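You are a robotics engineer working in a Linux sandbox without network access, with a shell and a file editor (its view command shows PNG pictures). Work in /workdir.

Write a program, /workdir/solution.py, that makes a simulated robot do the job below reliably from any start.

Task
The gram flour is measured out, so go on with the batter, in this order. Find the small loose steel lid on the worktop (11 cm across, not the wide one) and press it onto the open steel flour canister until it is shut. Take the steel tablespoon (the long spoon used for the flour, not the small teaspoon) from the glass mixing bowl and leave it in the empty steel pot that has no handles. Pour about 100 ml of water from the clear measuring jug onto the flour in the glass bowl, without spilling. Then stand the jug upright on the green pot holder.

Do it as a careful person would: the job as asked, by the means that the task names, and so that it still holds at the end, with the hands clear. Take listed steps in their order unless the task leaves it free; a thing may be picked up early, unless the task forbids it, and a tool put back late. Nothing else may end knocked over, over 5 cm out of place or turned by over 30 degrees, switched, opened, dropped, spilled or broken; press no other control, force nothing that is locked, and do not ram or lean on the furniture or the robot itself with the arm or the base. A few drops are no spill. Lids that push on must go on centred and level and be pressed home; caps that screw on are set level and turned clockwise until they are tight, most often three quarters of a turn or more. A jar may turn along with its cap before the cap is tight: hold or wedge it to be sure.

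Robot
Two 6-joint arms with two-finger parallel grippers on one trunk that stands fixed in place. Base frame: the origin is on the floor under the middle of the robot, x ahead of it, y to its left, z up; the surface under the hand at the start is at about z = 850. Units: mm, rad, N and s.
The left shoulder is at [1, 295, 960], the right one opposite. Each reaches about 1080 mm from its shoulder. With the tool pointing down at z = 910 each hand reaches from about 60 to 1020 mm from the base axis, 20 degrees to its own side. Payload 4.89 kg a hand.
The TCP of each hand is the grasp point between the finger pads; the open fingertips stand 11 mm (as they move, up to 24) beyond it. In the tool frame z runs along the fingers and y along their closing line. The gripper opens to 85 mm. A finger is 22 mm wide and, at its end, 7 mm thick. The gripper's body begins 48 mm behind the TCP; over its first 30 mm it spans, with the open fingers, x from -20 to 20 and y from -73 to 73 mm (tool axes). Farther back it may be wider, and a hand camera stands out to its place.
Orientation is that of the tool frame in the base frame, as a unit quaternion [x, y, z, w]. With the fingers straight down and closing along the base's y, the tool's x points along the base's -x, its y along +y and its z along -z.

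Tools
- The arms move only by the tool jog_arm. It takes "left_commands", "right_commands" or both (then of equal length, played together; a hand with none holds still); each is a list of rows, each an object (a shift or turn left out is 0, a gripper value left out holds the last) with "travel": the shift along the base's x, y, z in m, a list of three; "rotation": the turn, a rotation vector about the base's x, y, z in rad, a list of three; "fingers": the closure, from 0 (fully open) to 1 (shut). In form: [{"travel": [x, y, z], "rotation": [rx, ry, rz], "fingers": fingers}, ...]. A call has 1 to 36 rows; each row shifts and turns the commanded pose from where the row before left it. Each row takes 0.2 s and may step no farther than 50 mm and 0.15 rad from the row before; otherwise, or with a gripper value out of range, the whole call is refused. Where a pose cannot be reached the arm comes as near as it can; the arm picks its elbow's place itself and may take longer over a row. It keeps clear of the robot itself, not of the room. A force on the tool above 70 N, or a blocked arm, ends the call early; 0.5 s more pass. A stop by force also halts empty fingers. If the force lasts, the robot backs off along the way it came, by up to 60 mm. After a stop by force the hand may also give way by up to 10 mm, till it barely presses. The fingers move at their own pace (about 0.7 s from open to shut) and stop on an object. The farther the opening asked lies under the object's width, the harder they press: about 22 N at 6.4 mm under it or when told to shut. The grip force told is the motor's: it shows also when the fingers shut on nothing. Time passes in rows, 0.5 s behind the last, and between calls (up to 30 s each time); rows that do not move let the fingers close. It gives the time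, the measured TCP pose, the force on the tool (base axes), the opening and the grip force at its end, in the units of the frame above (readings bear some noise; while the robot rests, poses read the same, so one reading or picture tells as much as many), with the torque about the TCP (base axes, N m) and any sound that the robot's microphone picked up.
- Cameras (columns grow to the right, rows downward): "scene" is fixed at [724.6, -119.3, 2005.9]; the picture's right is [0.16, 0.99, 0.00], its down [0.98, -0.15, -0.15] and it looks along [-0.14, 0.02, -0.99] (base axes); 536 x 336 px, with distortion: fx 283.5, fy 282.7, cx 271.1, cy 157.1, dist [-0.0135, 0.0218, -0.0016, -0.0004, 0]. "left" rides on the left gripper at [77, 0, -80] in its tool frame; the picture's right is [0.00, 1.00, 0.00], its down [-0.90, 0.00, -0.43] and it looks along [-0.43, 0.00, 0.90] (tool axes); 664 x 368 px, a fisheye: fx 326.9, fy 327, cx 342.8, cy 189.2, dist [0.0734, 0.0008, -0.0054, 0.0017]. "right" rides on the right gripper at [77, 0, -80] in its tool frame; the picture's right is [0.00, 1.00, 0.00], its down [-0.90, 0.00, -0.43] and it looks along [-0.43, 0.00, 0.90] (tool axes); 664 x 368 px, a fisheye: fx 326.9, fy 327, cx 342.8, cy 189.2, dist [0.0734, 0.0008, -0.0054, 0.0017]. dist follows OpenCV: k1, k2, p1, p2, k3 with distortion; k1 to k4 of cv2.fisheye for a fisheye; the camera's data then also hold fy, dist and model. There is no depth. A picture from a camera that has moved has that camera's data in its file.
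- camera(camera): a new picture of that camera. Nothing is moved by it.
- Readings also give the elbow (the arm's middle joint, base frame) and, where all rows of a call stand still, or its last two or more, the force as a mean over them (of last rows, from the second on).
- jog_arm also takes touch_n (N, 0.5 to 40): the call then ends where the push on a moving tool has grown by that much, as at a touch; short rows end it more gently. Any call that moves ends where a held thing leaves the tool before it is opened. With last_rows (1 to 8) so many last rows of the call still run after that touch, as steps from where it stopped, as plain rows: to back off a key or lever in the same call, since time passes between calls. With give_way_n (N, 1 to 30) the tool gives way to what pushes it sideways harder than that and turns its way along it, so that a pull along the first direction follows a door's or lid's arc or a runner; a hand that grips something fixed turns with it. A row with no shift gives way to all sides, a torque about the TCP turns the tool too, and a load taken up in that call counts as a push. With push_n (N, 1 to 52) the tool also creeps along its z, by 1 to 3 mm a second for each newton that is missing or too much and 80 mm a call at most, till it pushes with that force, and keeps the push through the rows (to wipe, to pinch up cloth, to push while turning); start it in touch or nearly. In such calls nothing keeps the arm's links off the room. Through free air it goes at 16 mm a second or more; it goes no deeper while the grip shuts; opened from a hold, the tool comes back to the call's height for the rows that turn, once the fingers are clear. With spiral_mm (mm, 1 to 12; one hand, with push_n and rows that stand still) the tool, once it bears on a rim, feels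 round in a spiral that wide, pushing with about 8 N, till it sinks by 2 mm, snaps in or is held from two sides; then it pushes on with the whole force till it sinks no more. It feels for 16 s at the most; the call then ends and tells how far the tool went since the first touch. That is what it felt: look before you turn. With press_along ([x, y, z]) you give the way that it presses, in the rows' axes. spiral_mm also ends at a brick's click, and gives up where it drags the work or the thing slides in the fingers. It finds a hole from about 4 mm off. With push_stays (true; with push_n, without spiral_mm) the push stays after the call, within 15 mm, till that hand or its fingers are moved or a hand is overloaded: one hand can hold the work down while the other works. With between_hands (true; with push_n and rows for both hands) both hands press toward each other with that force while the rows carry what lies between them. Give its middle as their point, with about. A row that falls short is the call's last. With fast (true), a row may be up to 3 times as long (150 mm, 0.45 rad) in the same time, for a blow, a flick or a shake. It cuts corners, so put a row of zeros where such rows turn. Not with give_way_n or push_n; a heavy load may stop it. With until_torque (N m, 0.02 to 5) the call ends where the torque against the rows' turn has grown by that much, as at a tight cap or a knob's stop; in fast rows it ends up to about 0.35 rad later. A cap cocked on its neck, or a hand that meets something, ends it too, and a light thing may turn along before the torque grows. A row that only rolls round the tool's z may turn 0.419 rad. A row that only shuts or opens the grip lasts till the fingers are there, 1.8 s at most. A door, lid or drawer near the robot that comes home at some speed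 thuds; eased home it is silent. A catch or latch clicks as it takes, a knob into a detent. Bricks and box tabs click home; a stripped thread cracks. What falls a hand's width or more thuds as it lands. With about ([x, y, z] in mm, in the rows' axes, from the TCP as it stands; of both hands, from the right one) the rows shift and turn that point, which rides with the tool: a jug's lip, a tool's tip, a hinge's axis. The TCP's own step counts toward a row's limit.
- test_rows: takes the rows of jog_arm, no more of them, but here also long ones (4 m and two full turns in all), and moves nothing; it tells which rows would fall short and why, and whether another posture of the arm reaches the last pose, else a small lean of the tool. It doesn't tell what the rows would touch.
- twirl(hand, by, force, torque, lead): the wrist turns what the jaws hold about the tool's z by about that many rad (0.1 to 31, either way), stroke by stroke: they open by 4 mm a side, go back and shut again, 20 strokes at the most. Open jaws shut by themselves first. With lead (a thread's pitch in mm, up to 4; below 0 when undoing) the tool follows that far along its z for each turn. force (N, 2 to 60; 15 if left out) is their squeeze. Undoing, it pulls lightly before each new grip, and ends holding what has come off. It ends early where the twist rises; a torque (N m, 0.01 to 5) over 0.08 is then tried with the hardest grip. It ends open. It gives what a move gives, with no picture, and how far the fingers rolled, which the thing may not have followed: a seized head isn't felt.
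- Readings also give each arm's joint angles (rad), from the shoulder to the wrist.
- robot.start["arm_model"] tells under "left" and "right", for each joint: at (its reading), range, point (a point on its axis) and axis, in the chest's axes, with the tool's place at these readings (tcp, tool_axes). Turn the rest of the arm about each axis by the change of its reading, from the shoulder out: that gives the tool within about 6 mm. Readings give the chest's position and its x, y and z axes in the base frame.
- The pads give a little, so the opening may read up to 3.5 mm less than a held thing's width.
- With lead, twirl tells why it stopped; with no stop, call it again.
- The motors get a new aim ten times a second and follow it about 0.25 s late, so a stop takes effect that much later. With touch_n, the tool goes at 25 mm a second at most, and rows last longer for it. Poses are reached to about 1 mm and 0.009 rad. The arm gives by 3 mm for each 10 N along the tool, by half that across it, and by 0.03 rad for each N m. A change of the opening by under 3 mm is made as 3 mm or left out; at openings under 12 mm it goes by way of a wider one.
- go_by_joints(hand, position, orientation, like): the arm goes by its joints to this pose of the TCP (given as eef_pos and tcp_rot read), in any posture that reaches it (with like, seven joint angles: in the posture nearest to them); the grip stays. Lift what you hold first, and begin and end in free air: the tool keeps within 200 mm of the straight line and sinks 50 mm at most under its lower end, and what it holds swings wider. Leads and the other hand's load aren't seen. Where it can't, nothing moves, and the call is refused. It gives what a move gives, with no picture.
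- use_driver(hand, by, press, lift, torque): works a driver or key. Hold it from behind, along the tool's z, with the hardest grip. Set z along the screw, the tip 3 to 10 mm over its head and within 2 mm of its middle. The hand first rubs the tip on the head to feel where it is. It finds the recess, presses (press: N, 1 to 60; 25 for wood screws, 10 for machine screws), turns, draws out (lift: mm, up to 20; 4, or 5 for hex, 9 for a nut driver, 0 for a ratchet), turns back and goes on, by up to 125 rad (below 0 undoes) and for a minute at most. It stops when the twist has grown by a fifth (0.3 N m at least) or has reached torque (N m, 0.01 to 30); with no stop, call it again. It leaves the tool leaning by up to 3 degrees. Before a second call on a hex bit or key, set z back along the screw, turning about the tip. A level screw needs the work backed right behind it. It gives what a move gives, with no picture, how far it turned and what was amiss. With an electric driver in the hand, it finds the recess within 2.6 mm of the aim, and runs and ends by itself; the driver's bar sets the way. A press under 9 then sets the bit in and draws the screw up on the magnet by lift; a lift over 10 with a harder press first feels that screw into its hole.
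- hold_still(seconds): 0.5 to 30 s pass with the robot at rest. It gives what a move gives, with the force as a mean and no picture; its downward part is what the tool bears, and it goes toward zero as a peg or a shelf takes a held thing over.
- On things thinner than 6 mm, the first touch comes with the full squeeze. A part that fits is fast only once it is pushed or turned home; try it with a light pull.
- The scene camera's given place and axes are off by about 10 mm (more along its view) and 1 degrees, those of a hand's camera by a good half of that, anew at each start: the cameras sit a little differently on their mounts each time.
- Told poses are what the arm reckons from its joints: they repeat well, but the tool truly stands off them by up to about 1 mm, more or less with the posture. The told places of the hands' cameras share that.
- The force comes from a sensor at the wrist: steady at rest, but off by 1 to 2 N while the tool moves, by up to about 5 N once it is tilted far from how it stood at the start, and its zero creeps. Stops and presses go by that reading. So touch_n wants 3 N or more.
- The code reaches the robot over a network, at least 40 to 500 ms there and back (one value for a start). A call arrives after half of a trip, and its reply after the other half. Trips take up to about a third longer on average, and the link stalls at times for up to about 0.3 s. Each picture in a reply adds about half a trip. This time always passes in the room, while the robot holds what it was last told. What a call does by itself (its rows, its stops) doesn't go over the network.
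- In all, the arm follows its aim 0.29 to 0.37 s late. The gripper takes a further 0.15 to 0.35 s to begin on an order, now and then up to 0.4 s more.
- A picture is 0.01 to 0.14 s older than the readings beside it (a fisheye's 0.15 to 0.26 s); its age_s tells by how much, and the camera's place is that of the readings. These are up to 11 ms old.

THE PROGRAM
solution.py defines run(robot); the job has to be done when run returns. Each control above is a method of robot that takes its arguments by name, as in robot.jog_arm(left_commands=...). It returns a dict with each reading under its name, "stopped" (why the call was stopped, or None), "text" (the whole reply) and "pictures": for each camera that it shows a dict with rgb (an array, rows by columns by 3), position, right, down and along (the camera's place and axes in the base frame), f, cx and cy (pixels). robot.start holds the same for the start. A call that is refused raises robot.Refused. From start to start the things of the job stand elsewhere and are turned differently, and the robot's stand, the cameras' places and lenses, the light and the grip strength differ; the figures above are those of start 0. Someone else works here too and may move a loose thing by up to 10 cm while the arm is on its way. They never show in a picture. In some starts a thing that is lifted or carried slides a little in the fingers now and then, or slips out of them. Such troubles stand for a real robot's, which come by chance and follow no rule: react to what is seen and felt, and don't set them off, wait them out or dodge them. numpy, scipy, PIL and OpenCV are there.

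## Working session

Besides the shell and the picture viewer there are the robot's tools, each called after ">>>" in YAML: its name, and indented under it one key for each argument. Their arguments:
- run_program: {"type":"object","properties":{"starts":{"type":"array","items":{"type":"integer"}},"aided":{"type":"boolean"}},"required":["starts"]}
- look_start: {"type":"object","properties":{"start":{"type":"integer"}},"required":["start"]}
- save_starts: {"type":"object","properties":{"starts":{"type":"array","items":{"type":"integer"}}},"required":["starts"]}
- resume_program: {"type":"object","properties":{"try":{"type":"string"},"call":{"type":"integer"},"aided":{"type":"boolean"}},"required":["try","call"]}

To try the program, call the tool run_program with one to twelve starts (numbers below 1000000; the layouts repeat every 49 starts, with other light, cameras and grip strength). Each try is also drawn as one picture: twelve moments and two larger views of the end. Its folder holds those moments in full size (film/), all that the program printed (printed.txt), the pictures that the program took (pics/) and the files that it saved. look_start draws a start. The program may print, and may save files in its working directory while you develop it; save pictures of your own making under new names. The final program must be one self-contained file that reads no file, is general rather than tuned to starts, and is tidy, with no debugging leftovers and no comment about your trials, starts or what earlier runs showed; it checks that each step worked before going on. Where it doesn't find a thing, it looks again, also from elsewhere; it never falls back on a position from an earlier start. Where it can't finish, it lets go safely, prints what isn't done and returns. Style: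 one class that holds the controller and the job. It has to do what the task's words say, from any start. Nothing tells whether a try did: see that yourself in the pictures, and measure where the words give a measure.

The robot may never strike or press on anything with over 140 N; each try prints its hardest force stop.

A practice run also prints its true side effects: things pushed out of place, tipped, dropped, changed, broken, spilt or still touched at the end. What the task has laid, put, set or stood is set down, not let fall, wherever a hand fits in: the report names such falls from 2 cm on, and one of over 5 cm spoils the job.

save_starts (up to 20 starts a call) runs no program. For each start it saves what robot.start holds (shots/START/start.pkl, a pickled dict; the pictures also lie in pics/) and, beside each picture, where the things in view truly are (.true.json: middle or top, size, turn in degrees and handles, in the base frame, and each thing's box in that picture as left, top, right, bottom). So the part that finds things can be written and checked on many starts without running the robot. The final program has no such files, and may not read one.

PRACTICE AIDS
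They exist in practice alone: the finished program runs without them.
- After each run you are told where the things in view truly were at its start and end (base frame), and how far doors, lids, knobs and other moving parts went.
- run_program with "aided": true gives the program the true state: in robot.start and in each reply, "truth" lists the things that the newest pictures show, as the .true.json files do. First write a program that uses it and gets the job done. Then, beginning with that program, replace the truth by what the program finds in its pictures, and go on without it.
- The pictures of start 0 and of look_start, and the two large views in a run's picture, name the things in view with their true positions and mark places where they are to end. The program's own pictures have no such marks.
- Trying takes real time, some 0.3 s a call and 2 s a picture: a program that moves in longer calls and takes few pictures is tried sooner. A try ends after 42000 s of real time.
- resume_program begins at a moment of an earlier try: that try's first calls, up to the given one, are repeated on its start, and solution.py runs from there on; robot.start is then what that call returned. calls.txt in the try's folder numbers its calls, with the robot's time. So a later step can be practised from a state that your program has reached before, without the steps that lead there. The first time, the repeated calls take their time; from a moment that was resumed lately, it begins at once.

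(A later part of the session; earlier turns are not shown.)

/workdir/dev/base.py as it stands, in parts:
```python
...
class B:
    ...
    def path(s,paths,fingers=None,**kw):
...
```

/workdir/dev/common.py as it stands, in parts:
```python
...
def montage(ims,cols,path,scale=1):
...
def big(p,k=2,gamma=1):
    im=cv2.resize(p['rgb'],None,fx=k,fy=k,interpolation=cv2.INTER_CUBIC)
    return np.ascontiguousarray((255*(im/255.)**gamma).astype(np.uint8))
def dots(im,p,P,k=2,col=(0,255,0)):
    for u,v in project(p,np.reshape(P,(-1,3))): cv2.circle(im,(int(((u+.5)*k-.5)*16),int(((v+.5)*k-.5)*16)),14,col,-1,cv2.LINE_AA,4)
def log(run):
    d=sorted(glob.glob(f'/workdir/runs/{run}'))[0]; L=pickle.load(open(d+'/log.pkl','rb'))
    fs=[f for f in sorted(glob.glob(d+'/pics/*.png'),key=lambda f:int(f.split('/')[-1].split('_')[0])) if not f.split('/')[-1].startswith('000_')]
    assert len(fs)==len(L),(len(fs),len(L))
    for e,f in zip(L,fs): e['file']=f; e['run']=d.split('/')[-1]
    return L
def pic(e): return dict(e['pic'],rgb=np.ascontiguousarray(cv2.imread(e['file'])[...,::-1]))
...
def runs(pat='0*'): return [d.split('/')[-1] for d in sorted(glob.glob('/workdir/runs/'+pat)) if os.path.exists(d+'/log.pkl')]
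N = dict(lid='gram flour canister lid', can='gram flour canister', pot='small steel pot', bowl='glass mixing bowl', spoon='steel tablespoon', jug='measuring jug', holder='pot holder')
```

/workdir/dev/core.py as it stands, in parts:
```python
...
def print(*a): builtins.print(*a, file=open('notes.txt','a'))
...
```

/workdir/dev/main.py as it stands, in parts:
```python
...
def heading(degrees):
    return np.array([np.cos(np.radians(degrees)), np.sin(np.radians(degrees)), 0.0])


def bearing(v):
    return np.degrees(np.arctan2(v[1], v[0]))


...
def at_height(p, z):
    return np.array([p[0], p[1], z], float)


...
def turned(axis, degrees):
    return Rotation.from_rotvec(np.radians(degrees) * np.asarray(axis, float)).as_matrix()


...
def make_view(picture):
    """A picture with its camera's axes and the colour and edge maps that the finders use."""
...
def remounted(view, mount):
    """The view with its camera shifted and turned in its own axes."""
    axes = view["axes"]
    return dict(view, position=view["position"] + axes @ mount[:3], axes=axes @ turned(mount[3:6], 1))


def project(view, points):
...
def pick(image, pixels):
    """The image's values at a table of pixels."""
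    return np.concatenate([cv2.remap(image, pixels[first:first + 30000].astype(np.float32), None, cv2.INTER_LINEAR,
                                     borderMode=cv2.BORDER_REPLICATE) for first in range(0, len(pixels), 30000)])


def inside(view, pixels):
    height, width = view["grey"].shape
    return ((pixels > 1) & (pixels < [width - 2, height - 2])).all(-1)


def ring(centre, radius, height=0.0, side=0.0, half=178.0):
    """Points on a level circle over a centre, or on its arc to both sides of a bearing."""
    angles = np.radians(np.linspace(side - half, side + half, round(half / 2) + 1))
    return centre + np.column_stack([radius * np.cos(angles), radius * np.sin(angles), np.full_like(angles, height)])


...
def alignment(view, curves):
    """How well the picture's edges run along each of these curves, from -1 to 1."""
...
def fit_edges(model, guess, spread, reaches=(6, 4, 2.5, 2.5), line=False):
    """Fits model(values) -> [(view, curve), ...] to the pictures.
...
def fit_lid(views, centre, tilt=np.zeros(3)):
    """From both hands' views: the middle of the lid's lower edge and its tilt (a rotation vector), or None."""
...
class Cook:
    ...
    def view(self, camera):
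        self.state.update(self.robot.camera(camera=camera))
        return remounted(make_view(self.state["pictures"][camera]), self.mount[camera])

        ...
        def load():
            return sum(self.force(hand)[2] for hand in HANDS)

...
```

```bash
cd /workdir; for s in 14 2 32 42 36 41; do echo == $s; grep -E "pour_water|stand" runs/029_start$s/held.txt | cut -c1-150; done; python3 - <<'E'
import sys; sys.path.insert(0,'dev')
from common import *
for r in runs('029*'):
    L=log(r)
    print(r,[e['read']['right_grip_force'] for e in L if e['tag'].endswith('pour')])
E
```

```text
== 14
  277 pour_water/shift_jug/take_jug/grip [ 852.5 -301.9  965.3] w 5.2 F [-0.3 -0.5  0.5] T [-0.18, -0.01, 0.03]
  279 pour_water/shift_jug/carry/carry_along [ 852.9 -301.4  993.4] w 5.2 F [ 0.   0.  -6.1] T [-0.25, -0.17, 0.01]
  293 pour_water/shift_jug/carry_along [ 806.5 -239.5  993.3] w 4.8 F [ 0.1 -0.7 -5.8] T [0.28, 0.26, 0.01]
  294 pour_water/shift_jug/carry/carry_along [ 806.5 -239.5  993.4] w 4.8 F [ 0.  -0.7 -5.9] T [0.29, 0.25, 0.01]
  297 pour_water/shift_jug/set_down [ 806.5 -239.8  971.1] w 4.8 F [ 0.4  0.2 -4.3] T [0.17, 0.27, 0.01]
  328 pour_water/pour/take_jug/grip [ 836.4 -218.1  973.4] w 7.0 F [-0.1  0.4  0.3] T [0.56, 0.28, 0.07]
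  331 pour_water/pour/carry/carry_along [ 836.9 -218.2 1083.4] w 7.0 F [ 1.  -1.2 -5.7] T [0.5, 0.2, 0.07]
  338 pour_water/pour/carry/carry_along [ 930.3   49.7 1117.7] w 7.0 F [ 1.8 -1.8 -5.8] T [0.34, 0.26, 0.22]
  341 pour_water/pour/carry/carry_along [ 988.4   40.6 1086.9] w 7.0 F [ 2.3 -1.7 -5.1] T [0.16, 0.33, 0.29]
  356 pour_water/pour/carry_along [ 984.2    8.7 1073.4] w 7.0 F [ 3.1 -2.1 -5.2] T [0.08, 0.18, 0.48]
  359 pour_water/pour/carry/carry_along [ 988.7   40.5 1086.6] w 7.0 F [ 1.5 -1.8 -4.5] T [0.2, 0.21, 0.23]
  361 pour_water/pour/carry/carry_along [ 930.3   49.5 1117.6] w 7.0 F [ 1.6 -1.8 -5.3] T [0.34, 0.18, 0.2]
  368 pour_water/pour/carry/carry_along [ 837.6 -217.9 1083.8] w 5.9 F [ 1.3 -0.2 -5.5] T [0.31, 0.22, 0.0]
  370 pour_water/pour/carry/carry_along [ 837.5 -218.2 1019. ] w 5.9 F [ 1.4 -1.2 -4.5] T [0.43, 0.27, 0.09]
  374 pour_water/pour/set_down [ 838.  -217.6  982.7] w 5.9 F [ 0.6 -1.4 -4.9] T [0.45, 0.16, 0.07]
  409 stand_jug/shift_jug/take_jug/grip [ 810.  -260.   964.9] w 5.2 F [0.4 0.4 0.6] T [0.01, 0.23, 0.0]
  414 stand_jug/shift_jug/carry/carry_along [ 809.9 -260.5 1075. ] w 5.2 F [-0.1 -0.1 -5.1] T [0.04, 0.22, 0.02]
  424 stand_jug/shift_jug/carry_along [ 440.8 -275.7 1088. ] w 5.2 F [ 1.1 -0.4 -4.9] T [0.12, 0.4, 0.01]
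  427 stand_jug/shift_jug/carry/carry_along [ 440.1 -275.4 1017.7] w 5.2 F [-0.4 -0.5 -4.4] T [0.12, 0.2, 0.02]
  431 stand_jug/shift_jug/set_down [ 440.7 -274.9  976.2] w 5.2 F [ 0.4  0.  -1.9] T [0.07, 0.26, 0.02]
== 2
  302 pour_water/shift_jug/take_jug/grip [ 726.5 -273.8  965.7] w 4.9 F [0.6 0.6 0.6] T [0.1, 0.22, 0.01]
  305 pour_water/shift_jug/carry/carry_along [ 726.3 -274.1  992.8] w 4.9 F [ 0.   0.3 -6.1] T [0.13, 0.25, -0.03]
  319 pour_water/shift_jug/carry_along [ 856.8 -331.8  994. ] w 3.5 F [-0.2  0.3 -5.6] T [-0.1, -0.33, -0.02]
  320 pour_water/shift_jug/carry/carry_along [ 856.8 -331.8  994. ] w 3.5 F [-0.4  0.2 -5.6] T [-0.09, -0.35, -0.02]
  323 pour_water/shift_jug/set_down [ 857.1 -331.5  969.6] w 3.5 F [-0.2 -0.2 -5.6] T [-0.03, -0.33, 0.0]
  357 pour_water/pour/take_jug/grip [ 793.9 -267.3  974.2] w 7.3 F [-0.1  2.2  0.1] T [0.42, 0.27, -0.07]
  360 pour_water/pour/carry/carry_along [ 794.7 -267.  1084.5] w 7.3 F [ 0.6  0.7 -5.9] T [0.22, 0.06, -0.07]
  367 pour_water/pour/carry/carry_along [ 877.3    0.1 1117.8] w 7.3 F [ 0.   0.4 -6.3] T [0.1, 0.03, -0.06]
  370 pour_water/pour/carry/carry_along [ 936.    -8.4 1087.1] w 7.3 F [ 0.1  0.2 -7.1] T [0.1, -0.02, -0.05]
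  385 pour_water/pour/carry_along [ 931.1  -40.3 1074.1] w 7.3 F [ 0.2  0.4 -6.4] T [0.1, -0.08, -0.05]
  388 pour_water/pour/carry/carry_along [ 937.2   -8.3 1087.4] w 7.3 F [ 0.2  0.2 -5.6] T [0.09, 0.0, -0.03]
  391 pour_water/pour/carry/carry_along [ 878.6    0.4 1117.6] w 7.3 F [ 0.1 -0.1 -5.7] T [0.17, -0.01, -0.02]
  398 pour_water/pour/carry/carry_along [ 794.6 -267.2 1084. ] w 7.3 F [ 0.5  0.9 -4.9] T [0.14, 0.08, -0.07]
  400 pour_water/pour/carry/carry_along [ 794.9 -266.9 1018.9] w 7.3 F [ 0.3  0.5 -4.8] T [0.17, 0.04, -0.04]
  405 pour_water/pour/set_down [ 795.1 -267.2  974.1] w 7.3 F [ 0.9  0.3 -2.7] T [0.16, 0.15, -0.03]
  444 stand_jug/shift_jug/take_jug/grip [ 751.8 -306.9  965.2] w 5.2 F [0.1 0.8 0.4] T [0.05, 0.2, 0.01]
  449 stand_jug/shift_jug/carry/carry_along [ 751.4 -307.7 1075.6] w 5.2 F [ 0.   0.2 -4.9] T [0.05, 0.25, -0.02]
  459 stand_jug/shift_jug/carry_along [ 398.8 -375.5 1087.8] w 5.2 F [ 0.   0.3 -4.5] T [0.05, 0.25, -0.01]
  462 stand_jug/shift_jug/carry/carry_along [ 399.1 -375.8 1017.9] w 5.2 F [-0.2  0.1 -4.3] T [0.05, 0.24, 0.0]
  466 stand_jug/shift_jug/set_down [ 399.3 -375.8  981.1] w 5.2 F [ 0.3 -0.2 -2.7] T [0.03, 0.1, -0.01]
== 32
  274 pour_water/shift_jug/take_jug/grip [ 731.4 -293.3  965.8] w 5.2 F [ 0.7 -2.2  0.8] T [0.28, 0.08, -0.01]
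  276 pour_water/shift_jug/carry/carry_along [ 731.5 -293.1  993.4] w 5.2 F [ 0.1 -1.2 -6.1] T [0.47, 0.13, -0.03]
  286 pour_water/shift_jug/carry_along [ 857.5 -305.6  994.1] w 5.2 F [ 0.4 -0.7 -6.1] T [0.16, -0.25, -0.03]
  286 pour_water/shift_jug/carry/carry_along [ 857.5 -305.6  994.1] w 5.2 F [ 0.5 -0.6 -6. ] T [0.15, -0.24, -0.03]
  290 pour_water/shift_jug/set_down [ 857.4 -306.1  965.6] w 5.2 F [ 0.  -0.7 -4.4] T [0.18, -0.28, -0.01]
  317 pour_water/pour/take_jug/grip [ 784.4 -266.6  973.8] w 7.2 F [-0.7  0.1  0.6] T [0.43, 0.27, 0.05]
  320 pour_water/pour/carry/carry_along [ 784.7 -266.7 1083.8] w 7.2 F [ 0.1 -0.7 -5.7] T [0.4, 0.14, 0.03]
  327 pour_water/pour/carry/carry_along [ 879.3    2.1 1117.7] w 6.8 F [ 0.3  0.4 -5.1] T [0.02, 0.26, 0.0]
  329 pour_water/pour/carry/carry_along [ 938.7   -6.9 1086.5] w 6.8 F [ 0.1  1.1 -4.8] T [-0.18, 0.28, -0.06]
  342 pour_water/pour/carry_along [ 933.8  -36.5 1073.8] w 6.8 F [ 0.7  1.8 -4.3] T [-0.28, 0.31, -0.1]
  345 pour_water/pour/carry/carry_along [ 939.2   -6.4 1086.3] w 6.8 F [ 0.4  0.8 -4.7] T [-0.07, 0.25, -0.01]
  347 pour_water/pour/carry/carry_along [ 880.4    1.8 1117.5] w 6.8 F [ 0.6  0.5 -4.5] T [0.0, 0.26, 0.0]
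  354 pour_water/pour/carry/carry_along [ 785.9 -266.8 1083.6] w 6.8 F [ 0.7 -0.3 -4.5] T [0.29, 0.25, 0.04]
  356 pour_water/pour/carry/carry_along [ 785.7 -267.3 1018.5] w 6.8 F [ 0.3 -0.2 -4.4] T [0.27, 0.2, 0.04]
  360 pour_water/pour/set_down [ 785.6 -266.7  977. ] w 6.8 F [ 0.5 -0.3 -1.7] T [0.23, 0.16, 0.05]
  385 pour_water/pour/take_jug/grip [ 787.2 -268.4  974.3] w 6.4 F [-0.2 -0.4  0.6] T [0.34, 0.3, 0.07]
  388 pour_water/pour/carry/carry_along [ 787.7 -267.9 1083.5] w 6.4 F [ 0.4 -0.5 -5.2] T [0.33, 0.15, 0.04]
  395 pour_water/pour/carry/carry_along [ 880.2    2.3 1117.9] w 6.0 F [ 0.6 -0.1 -4.7] T [0.06, 0.26, 0.04]
  398 pour_water/pour/carry/carry_along [ 938.5   -6.7 1087.1] w 6.0 F [ 0.4  0.9 -4.4] T [-0.13, 0.27, -0.02]
  411 pour_water/pour/carry_along [ 934.   -37.2 1074.4] w 6.4 F [ 0.8  1.9 -4.4] T [-0.3, 0.31, -0.09]
  414 pour_water/pour/carry/carry_along [ 940.    -6.3 1087.2] w 6.4 F [ 0.6  0.4 -4.5] T [-0.07, 0.27, 0.03]
  416 pour_water/pour/carry/carry_along [ 880.9    2.  1118.1] w 6.4 F [ 1.1  0.7 -4.6] T [-0.01, 0.29, 0.04]
  423 pour_water/pour/carry/carry_along [ 788.6 -268.1 1084. ] w 6.4 F [ 0.5  0.  -4.8] T [0.3, 0.19, 0.02]
  425 pour_water/pour/carry/carry_along [ 788.8 -267.9 1018.8] w 6.4 F [ 0.4 -0.4 -4.4] T [0.33, 0.2, 0.05]
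  428 pour_water/pour/set_down [ 788.4 -268.1  989.8] w 6.4 F [-0.3 -0.5 -1. ] T [0.25, 0.1, 0.05]
  459 stand_jug/shift_jug/take_jug/grip [ 752.6 -310.9  965.2] w 5.2 F [-0.5 -2.   0.6] T [0.19, 0.21, 0.0]
  464 stand_jug/shift_jug/carry/carry_along [ 752.3 -311.1 1075.3] w 5.2 F [ 0.3 -1.1 -5.5] T [0.21, 0.32, -0.01]
  473 stand_jug/shift_jug/carry_along [ 373.9 -346.8 1088. ] w 4.8 F [ 0.6 -1.  -4.9] T [0.18, 0.37, 0.0]
  476 stand_jug/shift_jug/carry/carry_along [ 373.9 -346.8 1018. ] w 4.8 F [ 0.3 -1.4 -4.3] T [0.25, 0.32, 0.02]
  480 stand_jug/shift_jug/set_down [ 373.7 -346.4  979.3] w 4.8 F [ 0.3 -1.1 -3.6] T [0.22, 0.3, 0.02]
== 42
  292 pour_water/shift_jug/take_jug/grip [ 865.1 -316.9  965.6] w 4.8 F [-1.1  0.6  0.5] T [-0.11, -0.1, 0.0]
  294 pour_water/shift_jug/carry/carry_along [ 865.7 -316.7  993.2] w 4.8 F [-0.1 -0.1 -5. ] T [-0.22, -0.18, 0.0]
  310 pour_water/shift_jug/carry_along [ 823.1 -222.8  992.9] w 4.8 F [ 0.6 -0.7 -5.4] T [0.33, 0.23, -0.01]
  311 pour_water/shift_jug/carry/carry_along [ 823.2 -222.8  993. ] w 4.8 F [ 0.7 -0.7 -5.4] T [0.32, 0.24, 0.0]
  314 pour_water/shift_jug/set_down [ 823.8 -222.7  965.3] w 4.8 F [ 0.1 -0.5 -4.6] T [0.31, 0.21, 0.0]
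  347 pour_water/pour/take_jug/grip [ 838.3 -217.2  973.7] w 7.2 F [ 0.9  1.1 -0.3] T [0.52, 0.35, 0.01]
  351 pour_water/pour/carry/carry_along [ 838.5 -217.3 1083.7] w 7.2 F [ 1.6 -0.7 -6.4] T [0.39, 0.18, 0.01]
  358 pour_water/pour/carry/carry_along [ 928.6   49.5 1117.6] w 6.4 F [ 1.8 -0.2 -4.5] T [0.05, 0.34, 0.09]
  361 pour_water/pour/carry/carry_along [ 986.5   41.3 1086.7] w 6.4 F [ 1.7  0.1 -3.9] T [-0.11, 0.38, 0.09]
  376 pour_water/pour/carry_along [ 981.5    4.5 1074.1] w 6.4 F [ 2.3  0.5 -1.7] T [-0.43, 0.49, 0.15]
  380 pour_water/pour/carry/carry_along [ 987.4   40.9 1086.4] w 6.4 F [ 1.9 -0.2 -3.2] T [-0.08, 0.35, 0.11]
  382 pour_water/pour/carry/carry_along [ 929.6   49.7 1117.5] w 6.4 F [ 2.  -0.3 -3.8] T [0.06, 0.32, 0.1]
  389 pour_water/pour/carry/carry_along [ 839.6 -217.3 1083.6] w 6.4 F [ 1.9 -0.3 -4.8] T [0.29, 0.27, -0.01]
  391 pour_water/pour/carry/carry_along [ 839.3 -217.  1018.5] w 6.4 F [ 1.7 -0.6 -4.4] T [0.32, 0.25, 0.01]
  395 pour_water/pour/set_down [ 839.5 -217.2  980. ] w 6.4 F [ 1.6 -0.6 -2. ] T [0.31, 0.33, 0.01]
  433 stand_jug/shift_jug/take_jug/grip [ 808.1 -263.9  964.8] w 5.2 F [ 0.  -1.   0.2] T [0.12, 0.31, -0.01]
  437 stand_jug/shift_jug/carry/carry_along [ 808.2 -264.1 1075.2] w 5.2 F [ 0.  -0.3 -4.8] T [0.07, 0.22, -0.01]
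  447 stand_jug/shift_jug/carry_along [ 445.2 -346.6 1087.7] w 5.2 F [ 0.5 -0.5 -4.4] T [0.12, 0.29, -0.01]
  451 stand_jug/shift_jug/carry/carry_along [ 444.8 -346.  1018. ] w 5.2 F [ 0.5 -0.5 -4.2] T [0.1, 0.29, -0.01]
  455 stand_jug/shift_jug/set_down [ 444.9 -346.7  975.4] w 5.2 F [ 0.5 -0.8 -2.5] T [0.2, 0.16, 0.0]
== 36
  294 pour_water/shift_jug/take_jug/grip [ 827.4 -296.   965.5] w 5.3 F [-0.5  0.4  0. ] T [-0.27, 0.12, 0.03]
  296 pour_water/shift_jug/carry/carry_along [ 827.4 -296.1  993.4] w 5.3 F [ 0.  -0.2 -6.9] T [-0.26, 0.11, 0.0]
  305 pour_water/shift_jug/carry_along [ 804.1 -187.7  993.7] w 5.3 F [ 0.  -0.9 -5.8] T [0.28, 0.24, 0.02]
  306 pour_water/shift_jug/carry/carry_along [ 804.1 -187.8  993.7] w 5.3 F [ 0.  -0.5 -6. ] T [0.22, 0.24, 0.03]
  309 pour_water/shift_jug/set_down [ 804.4 -187.1  965.5] w 5.3 F [ 0.1 -0.7 -3.9] T [0.25, 0.19, 0.01]
  336 pour_water/pour/take_jug/grip [ 835.7 -164.4  973.7] w 7.3 F [-3.7 -1.4 -2.4] T [0.69, -0.11, 0.16]
  339 pour_water/pour/carry/carry_along [ 835.9 -164.7 1083.8] w 3.9 F [-1.8 -2.4 -8.9] T [0.39, -0.4, 0.14]
  346 pour_water/pour/carry/carry_along [ 927.4  100.2 1117.6] w 2.8 F [ -3.3  -2.4 -10.5] T [0.48, -0.68, 0.01]
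  348 pour_water/pour/carry/carry_along [ 975.4   92.  1091.2] w 2.8 F [ -4.   -1.6 -11.6] T [0.49, -0.79, -0.16]
  349 pour_water/pour/carry/carry_along [ 976.8   92.  1090. ] w 2.8 F [ -4.   -1.6 -11.8] T [0.53, -0.82, -0.15]
== 41
  274 pour_water/shift_jug/take_jug/grip [ 786.7 -232.3  966.1] w 4.3 F [ 1.3 -0.9  0.5] T [0.11, 0.1, -0.01]
  277 pour_water/shift_jug/carry/carry_along [ 787.1 -231.9  994.2] w 4.3 F [ 0.5  0.  -5. ] T [0.14, -0.16, -0.01]
  284 pour_water/shift_jug/carry_along [ 771.4 -171.6  994. ] w 4.3 F [ 0.8  0.2 -4.4] T [0.23, 0.27, -0.01]
  286 pour_water/shift_jug/carry/carry_along [ 771.4 -171.6  994. ] w 4.3 F [ 0.7  0.2 -4.3] T [0.24, 0.26, 0.0]
  289 pour_water/shift_jug/set_down [ 771.5 -171.4  966. ] w 4.3 F [-0.2  0.3 -4.4] T [0.24, 0.1, 0.01]
  317 pour_water/pour/take_jug/grip [ 783.9 -165.2  974. ] w 7.2 F [-1.1  0.8 -0.1] T [0.25, 0.0, -0.04]
  320 pour_water/pour/carry/carry_along [ 784.2 -164.7 1083.4] w 7.2 F [-0.2  0.2 -6.1] T [0.26, 0.01, -0.04]
  327 pour_water/pour/carry/carry_along [ 877.3  102.1 1117.7] w 7.2 F [ 0.3  0.1 -7.2] T [0.16, -0.03, -0.02]
  330 pour_water/pour/carry/carry_along [ 936.1   93.8 1086.4] w 7.2 F [ 0.1  0.3 -6.4] T [0.01, 0.0, -0.05]
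  345 pour_water/pour/carry_along [ 930.4   58.4 1074.1] w 7.2 F [-0.2  0.1 -6.4] T [0.03, -0.08, -0.06]
  348 pour_water/pour/carry/carry_along [ 936.9   93.8 1086.4] w 7.2 F [ 0.6 -0.4 -6.7] T [0.2, -0.08, 0.04]
  350 pour_water/pour/carry/carry_along [ 878.4  102.5 1117.5] w 7.2 F [-0.5  1.1 -5.6] T [0.03, -0.09, -0.15]
  357 pour_water/pour/carry/carry_along [ 785.3 -165.8 1083.6] w 7.2 F [ 0.2  1.4 -5.1] T [0.06, 0.06, -0.1]
  359 pour_water/pour/carry/carry_along [ 784.8 -165.5 1018.8] w 7.2 F [-0.1  0.6 -4.5] T [0.16, 0.04, -0.04]
  364 pour_water/pour/set_down [ 785.2 -165.8  973.7] w 7.2 F [-0.2  0.1 -2.6] T [0.22, 0.0, 0.0]
  399 stand_jug/shift_jug/take_jug/grip [ 748.4 -212.8  965.5] w 5.2 F [0.8 0.2 1.1] T [-0.02, 0.4, 0.0]
  403 stand_jug/shift_jug/carry/carry_along [ 748.9 -213.2 1075.5] w 5.2 F [-0.2  0.6 -4.1] T [-0.05, 0.21, -0.01]
  413 stand_jug/shift_jug/carry_along [ 393.5 -288.  1087.6] w 5.2 F [ 0.6  0.  -3.6] T [0.02, 0.34, 0.01]
  416 stand_jug/shift_jug/carry/carry_along [ 393.9 -288.4 1018. ] w 5.2 F [ 0.1  0.8 -3.6] T [-0.09, 0.27, 0.0]
  420 stand_jug/shift_jug/set_down [ 393.9 -288.1  976.8] w 5.2 F [-0.5  0.2 -1.3] T [0.0, 0.16, 0.02]
029_start14 [29.5]
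029_start17 [34.9]
029_start2 [42.8]
029_start32 [23.9, 23.6]
029_start34 [30.0]
029_start36 [25.2]
029_start37 [42.7]
029_start39 [21.2]
029_start41 [42.3]
029_start42 [33.8]
029_start5 [35.3]
029_start6 [37.5]
```

```bash
cd /workdir; grep -H "left the tool" runs/02[2-9]*/notes.txt | grep -v -E "lid" | cut -c1-200; echo; grep -B3 -A6 "left the tool" runs/023_start22/notes.txt | tail -14 | cut -c1-170; echo; sed -n 1,60p runs/029_start37/notes.txt | grep -E "fit_lid|> |STOP|side" | cut -c1-170
```

```text
runs/023_start22/notes.txt:  301 STOP pour_water/pour/carry/carry_along stopped in row 9 (right hand): the held thing left the tool; t z 1319.4 1065.8 w0.0
runs/029_start36/notes.txt:  349 STOP pour_water/pour/carry/carry_along stopped in row 7 (right hand): the held thing left the tool; t z 1319.6 1121.6 w0.0

  150 SHORT left 19 press_lid [ 396.7  142.5 1037.2]
  153 touch press_lid  z 1003.1 1320.1 w85.1
  160 > press_lid #26  = None T[397, 141, 970] y-93 t0  
--
  288   water_in_jug #54  = 388.76   
  295   fit_jug #55  = ([ 802.  -269.6  850.1] -102.55 0.72) T[806, -256, 922] y79 t0  
  301 > take_jug #55  = True T[806, -255, 923] y80 t1 w7.1 
  301 STOP pour_water/pour/carry/carry_along stopped in row 9 (right hand): the held thing left the tool; t z 1319.4 1065.8 w0.0
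  306 > pour #55 ([952.1 -80.1 850. ] 63.56) = False T[808, -239, 922] y80 t0 w32.0 
  308   spot #56 (bowl) = [952.1 -80.  850. ] T[952, -81, 890] y-90 t0  
  310   spot #57 (bowl) = [952.5 -79.8 850. ] T[952, -81, 890] y-90 t0  
  313   spot #58 (jug) = [ 806.5 -252.2  850. ] T[808, -239, 922] y80 t0  
  315   spot #59 (jug) = [ 806.2 -252.   850. ] T[808, -239, 922] y80 t0  
  321   fit_jug #62  = ([ 805.8 -252.2  850.1] 259.83 0.78) T[808, -239, 922] y80 t0  

    4 > survey #0 (230) = None   
   75   fit_lid #20  = ([488.4 309.8 851.8] [ 0.6 -0.1  0. ]) T[490, 310, 859] y-90 t0  
   92   fit_lid #22  = ([490.  307.8 859.1] [-1.4 -1.8  0. ]) T[490, 309, 867] y-91 t1  
   92 > take_lid #22  = True T[490, 309, 867] y-91 t1  
   92 side -33
   99   fit_lid #24  = ([ 463.6  150.9 1079.9] [ 2.6 -0.1  0. ]) T[463, 150, 1085] y-91 t1  
   99 > seat_lid #24  = False T[463, 150, 1085] y-91 t1  
   99   fit_lid #26  = ([ 465.   147.9 1074.8] [-0.8 -0.5  0. ]) T[463, 150, 1085] y-91 t1  
  148   fit_lid #34  = ([487.1 310.  851.8] [ 0.6 -0.3  0. ]) T[488, 310, 859] y-90 t0  
  167   fit_lid #36  = ([486.4 311.4 862.2] [4.  0.7 0. ]) T[488, 309, 868] y-90 t1  
  167 > take_lid #36  = False T[488, 309, 868] y-90 t1  
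  167 side -30
  167   fit_lid #38  = ([486.7 311.4 862.3] [4.1 0.4 0. ]) T[488, 309, 868] y-90 t1  
  207   fit_lid #46  = ([486.9 310.9 851.7] [ 0.8 -0.3  0. ]) T[488, 311, 859] y-90 t0  
  226   fit_lid #48  = ([487.7 310.7 859.2] [0.1 0.3 0. ]) T[490, 310, 867] y-89 t1  
  226 > take_lid #48  = True T[490, 310, 867] y-89 t1  
  226 side -30
  233   fit_lid #50  = ([ 463.7  149.7 1077. ] [ 0.2 -1.2  0. ]) T[464, 150, 1085] y-89 t0  
  256 > hook_lid #50  = True T[463, 152, 971] y-89 t0  
  256   fit_lid #52  = ([459.6 151.8 962.8] [0.3 1.2 0. ]) T[463, 152, 971] y-89 t0  
  259 > seat_lid #52  = True T[463, 152, 971] y-89 t0  
  286 > press_lid #52  = None T[463, 152, 970] y-89 t0  
```

```bash
cd /workdir/dev; cat > v5.py <<'E'
from common import *
import main as M
from main import *
import sys
def views_at(L,i): return [remounted(make_view(pic(e)),e['mount']) for e in L[i-1:i+1]]
def curves(view,centre,c,tilt):
    Q=turned(tilt,1); side=bearing(view['position']-centre)
    return [c+ring(np.zeros(3),r,h,side,half)@Q.T for r,h,half in ((36.7, 15.9, 128), (55.3, 15.3, 28), (56.0, 0.0, 24))]
if __name__=='__main__':
    L=log(sys.argv[1]); ims=[]
    for i in map(int,sys.argv[2:]):
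        vs=views_at(L,i); lid=L[i]['lid']; r=fit_lid(vs,lid[0]); print(i,L[i]['tag'],lid,r,L[i]['truth'][N['lid']]['centre'])
        for v in vs:
            im=big(v,3)
            if r is not None:
                for c in curves(v,lid[0],r[0],r[1]): dots(im,v,c[::2],3)
            u=project(v,lid[0]+15*Z)*3
            ims.append(im[max(0,int(u[1])-300):int(u[1])+300,int(u[0])-400:int(u[0])+400])
    montage(ims,2,'/workdir/viz/a.png')
E
python3 v5.py 029_start37 36 24
```

```text
36 take_lid (array([488.67, 309.7 , 858.  ]), np.float64(0.0)) (array([486.36, 311.43, 862.2 ]), array([4.02, 0.74, 0.  ])) [488.0, 309.0, 868.0]
24 seat_lid/aim_lid (array([ 464.23,  149.54, 1075.  ]), np.float64(0.0)) (array([ 463.65,  150.92, 1079.87]), array([ 2.65, -0.08,  0.  ])) [463.0, 150.0, 1085.0]
```

View /workdir/viz/a.png

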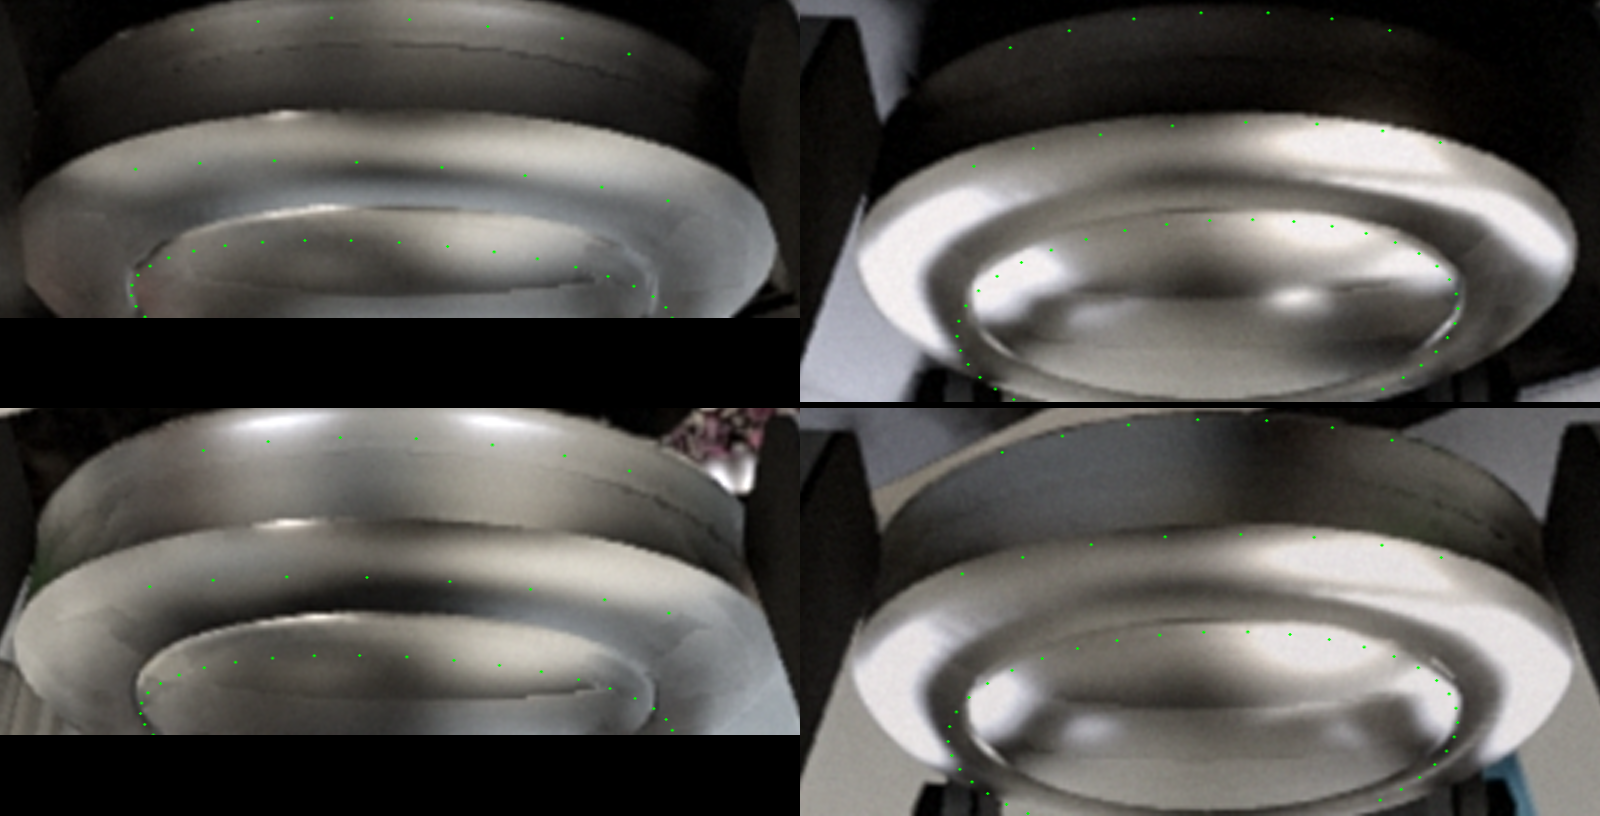

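```bash
cd /workdir/dev; cat > v6.py <<'E'
from common import *
from main import *
from v5 import views_at
from multiprocessing import Pool
def fits(views,centre,tilt,starts,spread=(4,4,4,2,2,1),reaches=(7,4,2.5,2.5)):
    def outline(x):
        Q = turned(at_height(x[3:5], 0), 1)
        curves = []
        for view in views:
            side = bearing(view["position"] - centre)
            middle = x[:3] + x[5] * heading(side + 90)
            curves += [(view, middle + ring(np.zeros(3), radius, height, side, half) @ Q.T)
                       for radius, height, half in ((36.7, 15.9, 128), (55.3, 15.3, 28), (56.0, 0.0, 24))]
        return curves
    out=[]
    for d in starts:
        x,q=fit_edges(outline,np.r_[centre+d,tilt[:2],0],spread,reaches)
        # sharpness: gradient across the curve right at it
        s=[]
        for v,c in outline(x):
            px=project(v,c); t=np.gradient(px,axis=0); t/=np.linalg.norm(t,axis=1,keepdims=True); n=t[:,::-1]*[1,-1]
            o=np.arange(-2,2.01,.5); prof=pick(v['grey'],px[:,None]+o[:,None]*n[:,None])
            g=np.ptp(prof,axis=1)/(prof.mean(1)+.15)
            s.append((g**2/(g**2+.25**2)*inside(v,px)).mean())
        out.append((x,q,np.mean(s)))
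    return out
def job(r):
    L=log(r); res=[]
    for i,e in enumerate(L):
        if i and e['cam']=='right' and L[i-1]['cam']=='left' and e['lid'] is not None and e['read']['time_s']-L[i-1]['read']['time_s']<1:
            t=e['truth'][N['lid']]; tilt=e['lid'][1]*np.cross(Z,heading(e['sides']['right']))
            res.append((r,i,e['tag'],e['lid'],t['centre'],t['tilt'],fits(views_at(L,i),e['lid'][0],tilt,[d*Z for d in (0,-4,4,-2,2)])))
    return res
if __name__=='__main__':
    with Pool(8) as p: R=sum(p.map(job,runs('029*')+runs('028*')+runs('024*')),[])
    pickle.dump(R,open('v6.pkl','wb')); print(len(R))
E
nproc; time python3 v6.py; python3 - <<'E'
import pickle,numpy as np
np.set_printoptions(precision=1,suppress=True,linewidth=200)
R=pickle.load(open('v6.pkl','rb'))
for r,i,tag,lid,tc,tt,F in R:
    if not r.startswith('029'): continue
    T=np.array(tc)-[0,0,9]
    print(r[4:],i,tag[-8:],'T-aim',T-lid[0],'t%d'%tt,' | '.join('%.1f %4.1f t%.1f q%.2f s%.2f'%(np.hypot(*(x[:2]-T[:2])),x[2]-T[2],np.hypot(*x[3:5]),q,s) for x,q,s in F[:3]))
E
```

```text
2
149
start14 22 take_lid T-aim [-0.   0.8  0. ] t0 1.2 -0.1 t0.8 q0.75 s0.75 | 2.5 -1.9 t1.3 q0.55 s0.49 | 2.6  3.2 t2.1 q0.48 s0.47
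start14 24 /aim_lid T-aim [ 0.4  0.6 -1. ] t0 0.9  0.3 t0.1 q0.80 s0.69 | 3.3 -1.7 t0.9 q0.65 s0.45 | 0.3  6.1 t3.8 q0.48 s0.28
start14 26 seat_lid T-aim [-0.7  1.4  1.8] t0 0.0 -0.2 t0.3 q0.79 s0.74 | 3.7 -3.4 t2.2 q0.46 s0.32 | 1.1 -0.0 t0.4 q0.80 s0.75
start17 22 take_lid T-aim [-0.2  0.7  0. ] t0 1.7  0.6 t0.3 q0.79 s0.73 | 0.5 -4.2 t2.7 q0.43 s0.18 | 1.7  0.7 t0.2 q0.81 s0.74
start17 24 /aim_lid T-aim [ 0.8 -0.1  0. ] t1 0.7  0.6 t1.0 q0.76 s0.71 | 4.8 -3.1 t4.4 q0.49 s0.26 | 0.6  0.6 t1.0 q0.79 s0.70
start17 26 seat_lid T-aim [-0.2  1.   1.6] t0 0.6  0.7 t0.6 q0.80 s0.74 | 3.4 -4.8 t3.9 q0.44 s0.17 | 0.6  0.7 t0.6 q0.79 s0.74
start2 22 take_lid T-aim [0.6 0.3 1. ] t1 0.8  0.4 t1.5 q0.81 s0.70 | 4.6 -4.6 t4.2 q0.44 s0.16 | 0.8  0.4 t1.5 q0.82 s0.71
start2 24 /aim_lid T-aim [-0.7  0.4  1. ] t0 0.7  0.5 t0.4 q0.78 s0.68 | 6.5 -4.9 t7.4 q0.48 s0.25 | 0.6  0.5 t0.4 q0.80 s0.69
start2 26 seat_lid T-aim [0.4 0.5 2.5] t0 0.5  0.8 t0.7 q0.80 s0.79 | 3.5 -5.3 t4.1 q0.43 s0.17 | 0.5  0.8 t0.7 q0.79 s0.79
start32 22 take_lid T-aim [-0.3  0.9  0. ] t0 1.2  0.5 t0.6 q0.85 s0.81 | 4.4 -2.7 t2.0 q0.53 s0.46 | 2.8  3.4 t4.3 q0.56 s0.55
start32 24 /aim_lid T-aim [-1.4 -0.5  1. ] t2 1.3  0.4 t1.1 q0.82 s0.72 | 5.3 -5.0 t6.6 q0.51 s0.27 | 1.3  0.4 t1.0 q0.81 s0.72
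start32 26 /aim_lid T-aim [-1.  -0.4  1. ] t1 0.9 -0.2 t0.7 q0.82 s0.72 | 5.0 -5.4 t5.8 q0.49 s0.27 | 0.9 -0.2 t0.7 q0.83 s0.72
start32 28 seat_lid T-aim [-0.7 -0.2  3.8] t1 2.0 -2.8 t5.3 q0.42 s0.43 | 1.7 -7.2 t3.4 q0.40 s0.26 | 1.3  0.3 t0.8 q0.85 s0.77
start34 22 take_lid T-aim [-0.3  1.   1. ] t0 1.3 -0.1 t0.4 q0.57 s0.68 | 0.6 -4.5 t2.3 q0.39 s0.16 | 0.2  2.0 t2.7 q0.44 s0.47
start34 24 /aim_lid T-aim [-0.4  0.9  0. ] t1 1.4 -0.0 t0.6 q0.63 s0.61 | 2.2 -1.9 t0.9 q0.48 s0.40 | 1.8  2.9 t1.6 q0.42 s0.41
start34 26 seat_lid T-aim [-0.4  0.8  2. ] t1 2.7 -0.5 t1.1 q0.57 s0.66 | 3.7 -6.2 t4.6 q0.40 s0.25 | 1.8  0.2 t1.7 q0.63 s0.64
start36 22 take_lid T-aim [-0.5  1.5  1. ] t0 0.5  0.1 t0.6 q0.69 s0.73 | 0.5 -5.2 t2.0 q0.31 s0.13 | 2.4  2.3 t3.6 q0.58 s0.49
start36 24 /aim_lid T-aim [-0.1  1.5  0. ] t1 0.4 -0.9 t0.9 q0.53 s0.39 | 2.0 -1.0 t0.9 q0.53 s0.42 | 1.7  3.6 t1.9 q0.49 s0.40
start36 26 /aim_lid T-aim [-1.7  1.   0. ] t1 1.6 -1.3 t1.3 q0.61 s0.45 | 1.9 -1.3 t1.3 q0.58 s0.44 | 2.1  3.3 t2.3 q0.50 s0.41
start36 28 /aim_lid T-aim [-1.4  1.   0. ] t1 1.8 -1.0 t1.3 q0.58 s0.44 | 1.4 -2.1 t0.8 q0.39 s0.25 | 1.9  3.5 t2.3 q0.50 s0.41
start36 30 /aim_lid T-aim [-1.9  1.9  1. ] t2 0.5 -1.8 t1.0 q0.54 s0.39 | 3.2 -3.6 t0.6 q0.41 s0.39 | 2.8  3.7 t2.7 q0.51 s0.40
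start36 32 /aim_lid T-aim [-2.   1.9  1. ] t2 0.6 -1.9 t0.9 q0.53 s0.39 | 3.4 -3.5 t0.8 q0.42 s0.40 | 2.8  3.5 t2.5 q0.47 s0.40
start36 34 seat_lid T-aim [-1.2  1.7  1.6] t1 3.1 -1.4 t1.4 q0.52 s0.42 | 2.8 -4.2 t0.6 q0.48 s0.29 | 1.2  0.3 t0.5 q0.71 s0.67
start37 22 take_lid T-aim [-0.3  0.5  0. ] t1 1.2  1.1 t2.3 q0.63 s0.70 | 3.8 -1.6 t1.7 q0.46 s0.44 | 1.9  3.8 t3.7 q0.62 s0.53
start37 24 /aim_lid T-aim [-1.2  0.5  1. ] t1 3.0 -1.1 t0.9 q0.53 s0.49 | 3.6 -4.0 t2.6 q0.41 s0.25 | 1.1  3.9 t2.6 q0.55 s0.46
start37 26 lid_back T-aim [-1.2  0.5  1. ] t1 2.9 -1.2 t0.9 q0.53 s0.49 | 3.7 -4.2 t2.2 q0.41 s0.25 | 0.8  3.8 t2.8 q0.50 s0.46
start37 36 take_lid T-aim [-0.7 -0.7  1. ] t1 0.3  0.9 t1.3 q0.55 s0.56 | 9.1 -4.9 t5.7 q0.43 s0.17 | 2.9  3.2 t4.1 q0.62 s0.51
start37 38 lid_back T-aim [-0.7 -0.7  1. ] t1 0.4  0.9 t1.3 q0.54 s0.53 | 9.2 -5.0 t5.8 q0.41 s0.17 | 2.8  3.3 t4.1 q0.59 s0.51
start37 48 take_lid T-aim [0.3 0.4 0. ] t1 2.4  1.2 t0.3 q0.60 s0.67 | 3.5 -2.5 t2.6 q0.39 s0.20 | 2.1  3.5 t3.5 q0.59 s0.51
start37 50 /aim_lid T-aim [-0.3  0.2  1. ] t0 3.2 -0.7 t0.8 q0.58 s0.47 | 1.3 -4.4 t2.1 q0.39 s0.25 | 0.5  1.0 t1.3 q0.72 s0.69
start37 52 seat_lid T-aim [-0.8  1.2  3. ] t0 2.6 -2.1 t1.7 q0.53 s0.36 | 1.3 -6.2 t2.9 q0.38 s0.12 | 3.4  0.8 t1.3 q0.64 s0.65
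start39 22 take_lid T-aim [-0.6  1.2  0. ] t0 1.3  0.9 t0.6 q0.64 s0.68 | 2.3 -3.9 t3.6 q0.38 s0.16 | 2.3  3.4 t3.8 q0.46 s0.45
start39 24 /aim_lid T-aim [-0.3  1.2  0. ] t2 0.9  0.8 t1.1 q0.64 s0.61 | 5.0 -1.8 t2.1 q0.52 s0.34 | 1.4  3.6 t2.7 q0.53 s0.37
start39 26 seat_lid T-aim [-0.5  0.4  1.8] t0 0.8  0.8 t0.1 q0.65 s0.61 | 3.8 -5.1 t3.8 q0.41 s0.12 | 0.8  0.8 t0.1 q0.65 s0.61
start41 22 take_lid T-aim [0.6 0.5 0. ] t1 1.8  0.9 t0.6 q0.77 s0.74 | 0.4 -2.8 t1.8 q0.35 s0.22 | 2.1  3.9 t3.2 q0.58 s0.48
start41 24 /aim_lid T-aim [-0.   0.8  0. ] t1 1.6  0.6 t1.1 q0.80 s0.70 | 3.2 -1.6 t2.0 q0.56 s0.47 | 4.1  4.3 t1.6 q0.50 s0.43
start41 26 seat_lid T-aim [-0.1  1.4  1.6] t0 1.7  0.3 t0.9 q0.72 s0.69 | 1.2 -3.3 t1.1 q0.42 s0.26 | 2.0  0.6 t0.5 q0.76 s0.74
start42 22 take_lid T-aim [0.2 0.8 0. ] t0 0.6  0.1 t0.8 q0.70 s0.77 | 1.7 -4.7 t3.6 q0.39 s0.15 | 3.6  5.6 t1.3 q0.43 s0.28
start42 24 /aim_lid T-aim [0.4 1.4 1. ] t1 0.9 -0.1 t0.5 q0.76 s0.70 | 5.1 -5.1 t4.4 q0.43 s0.18 | 1.0 -0.1 t0.4 q0.78 s0.70
start42 26 seat_lid T-aim [0.1 0.3 1.9] t0 0.6 -0.2 t0.4 q0.73 s0.72 | 3.2 -5.3 t3.6 q0.44 s0.19 | 0.6 -0.2 t0.3 q0.74 s0.72
start5 22 take_lid T-aim [-0.4 -0.   0. ] t1 1.6  0.8 t0.7 q0.74 s0.68 | 3.4 -3.8 t3.4 q0.45 s0.18 | 0.9  3.0 t2.9 q0.54 s0.50
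start5 24 /aim_lid T-aim [-1.2 -1.2  0. ] t1 1.2  0.6 t0.8 q0.85 s0.71 | 2.1 -4.2 t3.1 q0.47 s0.23 | 2.5  0.9 t1.2 q0.68 s0.59
start5 26 seat_lid T-aim [-0.3  0.4  1.6] t0 0.8  0.5 t0.5 q0.80 s0.72 | 3.0 -4.4 t2.9 q0.46 s0.18 | 0.8  0.6 t0.6 q0.76 s0.72
start6 28 take_lid T-aim [0.3 0.1 1. ] t1 1.8  0.2 t1.0 q0.74 s0.72 | 1.0 -3.9 t2.7 q0.36 s0.16 | 4.2  0.4 t3.1 q0.74 s0.65
start6 30 /aim_lid T-aim [-1.3  1.2  1. ] t3 1.0  0.8 t1.2 q0.71 s0.60 | 7.1 -3.8 t5.3 q0.41 s0.27 | 0.9  0.9 t1.2 q0.70 s0.60
start6 32 seat_lid T-aim [-1.5  0.8  2.8] t0 0.4 -0.5 t0.9 q0.50 s0.42 | 7.6 -7.6 t1.8 q0.42 s0.27 | 1.5  0.7 t0.4 q0.69 s0.60
real	0m46.007s
user	1m26.514s
sys	0m1.035s
```

```bash
cd /workdir/dev; cat > v7.py <<'E'
from common import *
from main import *
from v5 import views_at
from multiprocessing import Pool
import time
def crisp(v,k,blur):
    grey=v['grey']; dv,du=np.gradient(grey); gain=1/(du*du+dv*dv+(k*(grey+.15))**2)
    return dict(v,grain=cv2.GaussianBlur(np.dstack([(du * du - dv * dv) * gain, 2 * du * dv * gain]), (0, 0), blur))
def fit(views,centre,tilt,k,blur):
    views=[crisp(v,k,blur) for v in views]
    def outline(x):
        Q = turned(at_height(x[3:5], 0), 1)
        curves = []
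        for view in views:
            side = bearing(view["position"] - centre)
            middle = x[:3] + x[5] * heading(side + 90)
            curves += [(view, middle + ring(np.zeros(3), radius, height, side, half) @ Q.T)
                       for radius, height, half in ((36.7, 15.9, 128), (55.3, 15.3, 28), (56.0, 0.0, 24))]
        return curves
    shifts=np.mgrid[-4:4.1,-4:4.1,-6:6.1:.5].reshape(3,-1).T
    x0=np.r_[centre,tilt[:2],0]
    score=np.mean([alignment(v,c+shifts[:,None]) for v,c in outline(x0)],0)
    x0[:3]+=shifts[score.argmax()]
    x,q=fit_edges(outline,x0,(2,2,2,2,2,1),(3,2.5,2.5))
    return x,q,np.mean([alignment(v,c[None]) for v,c in outline(x)]),score.max(),x0[:3]
P=[(.05,1.),(.1,1.),(.1,1.5),(.2,1.)]
def job(r):
    L=log(r); res=[]
    for i,e in enumerate(L):
        if i and e['cam']=='right' and L[i-1]['cam']=='left' and e['lid'] is not None and e['read']['time_s']-L[i-1]['read']['time_s']<1:
            t=e['truth'][N['lid']]; tilt=e['lid'][1]*np.cross(Z,heading(e['sides']['right'])); V=views_at(L,i)
            res.append((r,i,e['tag'],e['lid'],t['centre'],t['tilt'],[fit(V,e['lid'][0],tilt,*p) for p in P]))
    return res
if __name__=='__main__':
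    with Pool(2) as p: R=sum(p.map(job,runs('029*')+runs('028*')+runs('024*')),[])
    pickle.dump(R,open('v7.pkl','wb')); print(len(R))
    for j,p in enumerate(P):
        E=np.array([np.r_[F[j][0][:3]-tc+[0,0,9],np.hypot(*F[j][0][3:5]),F[j][1:4],F[j][4]-tc+[0,0,9]] for r,i,tag,lid,tc,tt,F in R])
        xy=np.hypot(E[:,0],E[:,1])
        print(p,'xy',np.percentile(xy,[50,90,97,100]),'z',np.percentile(E[:,2],[0,3,50,97,100]),'t',np.percentile(E[:,3],[50,97,100]),'q',np.percentile(E[:,4],[0,3,50]),'s',np.percentile(E[:,5],[0,3,50]),'grid',np.percentile(E[:,6],[0,3,50]),np.percentile(np.hypot(E[:,7],E[:,8]),[50,90,100]))
E
time python3 v7.py
```

```text
149
(0.05, 1.0) xy [1.2  2.38 3.16 5.26] z [-8.33 -0.35  0.81  1.69  2.  ] t [0.8  1.59 1.79] q [0.48 0.55 0.66] s [0.39 0.51 0.59] grid [0.37 0.49 0.57] [1.28 2.53 4.74]
(0.1, 1.0) xy [1.2  2.41 3.29 5.26] z [-9.11 -0.35  0.79  1.69  2.  ] t [0.8  1.65 1.79] q [0.48 0.55 0.66] s [0.31 0.35 0.45] grid [0.29 0.34 0.43] [1.31 2.57 4.32]
(0.1, 1.5) xy [1.2  2.23 3.22 5.24] z [-9.11 -0.35  0.79  1.69  2.  ] t [0.78 1.65 1.79] q [0.4  0.55 0.66] s [0.29 0.32 0.41] grid [0.27 0.32 0.39] [1.37 2.6  4.55]
(0.2, 1.0) xy [1.21 2.23 2.83 4.21] z [-9.77 -0.79  0.77  1.69  2.  ] t [0.77 1.63 1.88] q [0.45 0.52 0.66] s [0.18 0.22 0.27] grid [0.17 0.21 0.27] [1.43 2.56 3.7 ]
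real	0m42.652s
user	1m19.872s
sys	0m0.706s
```

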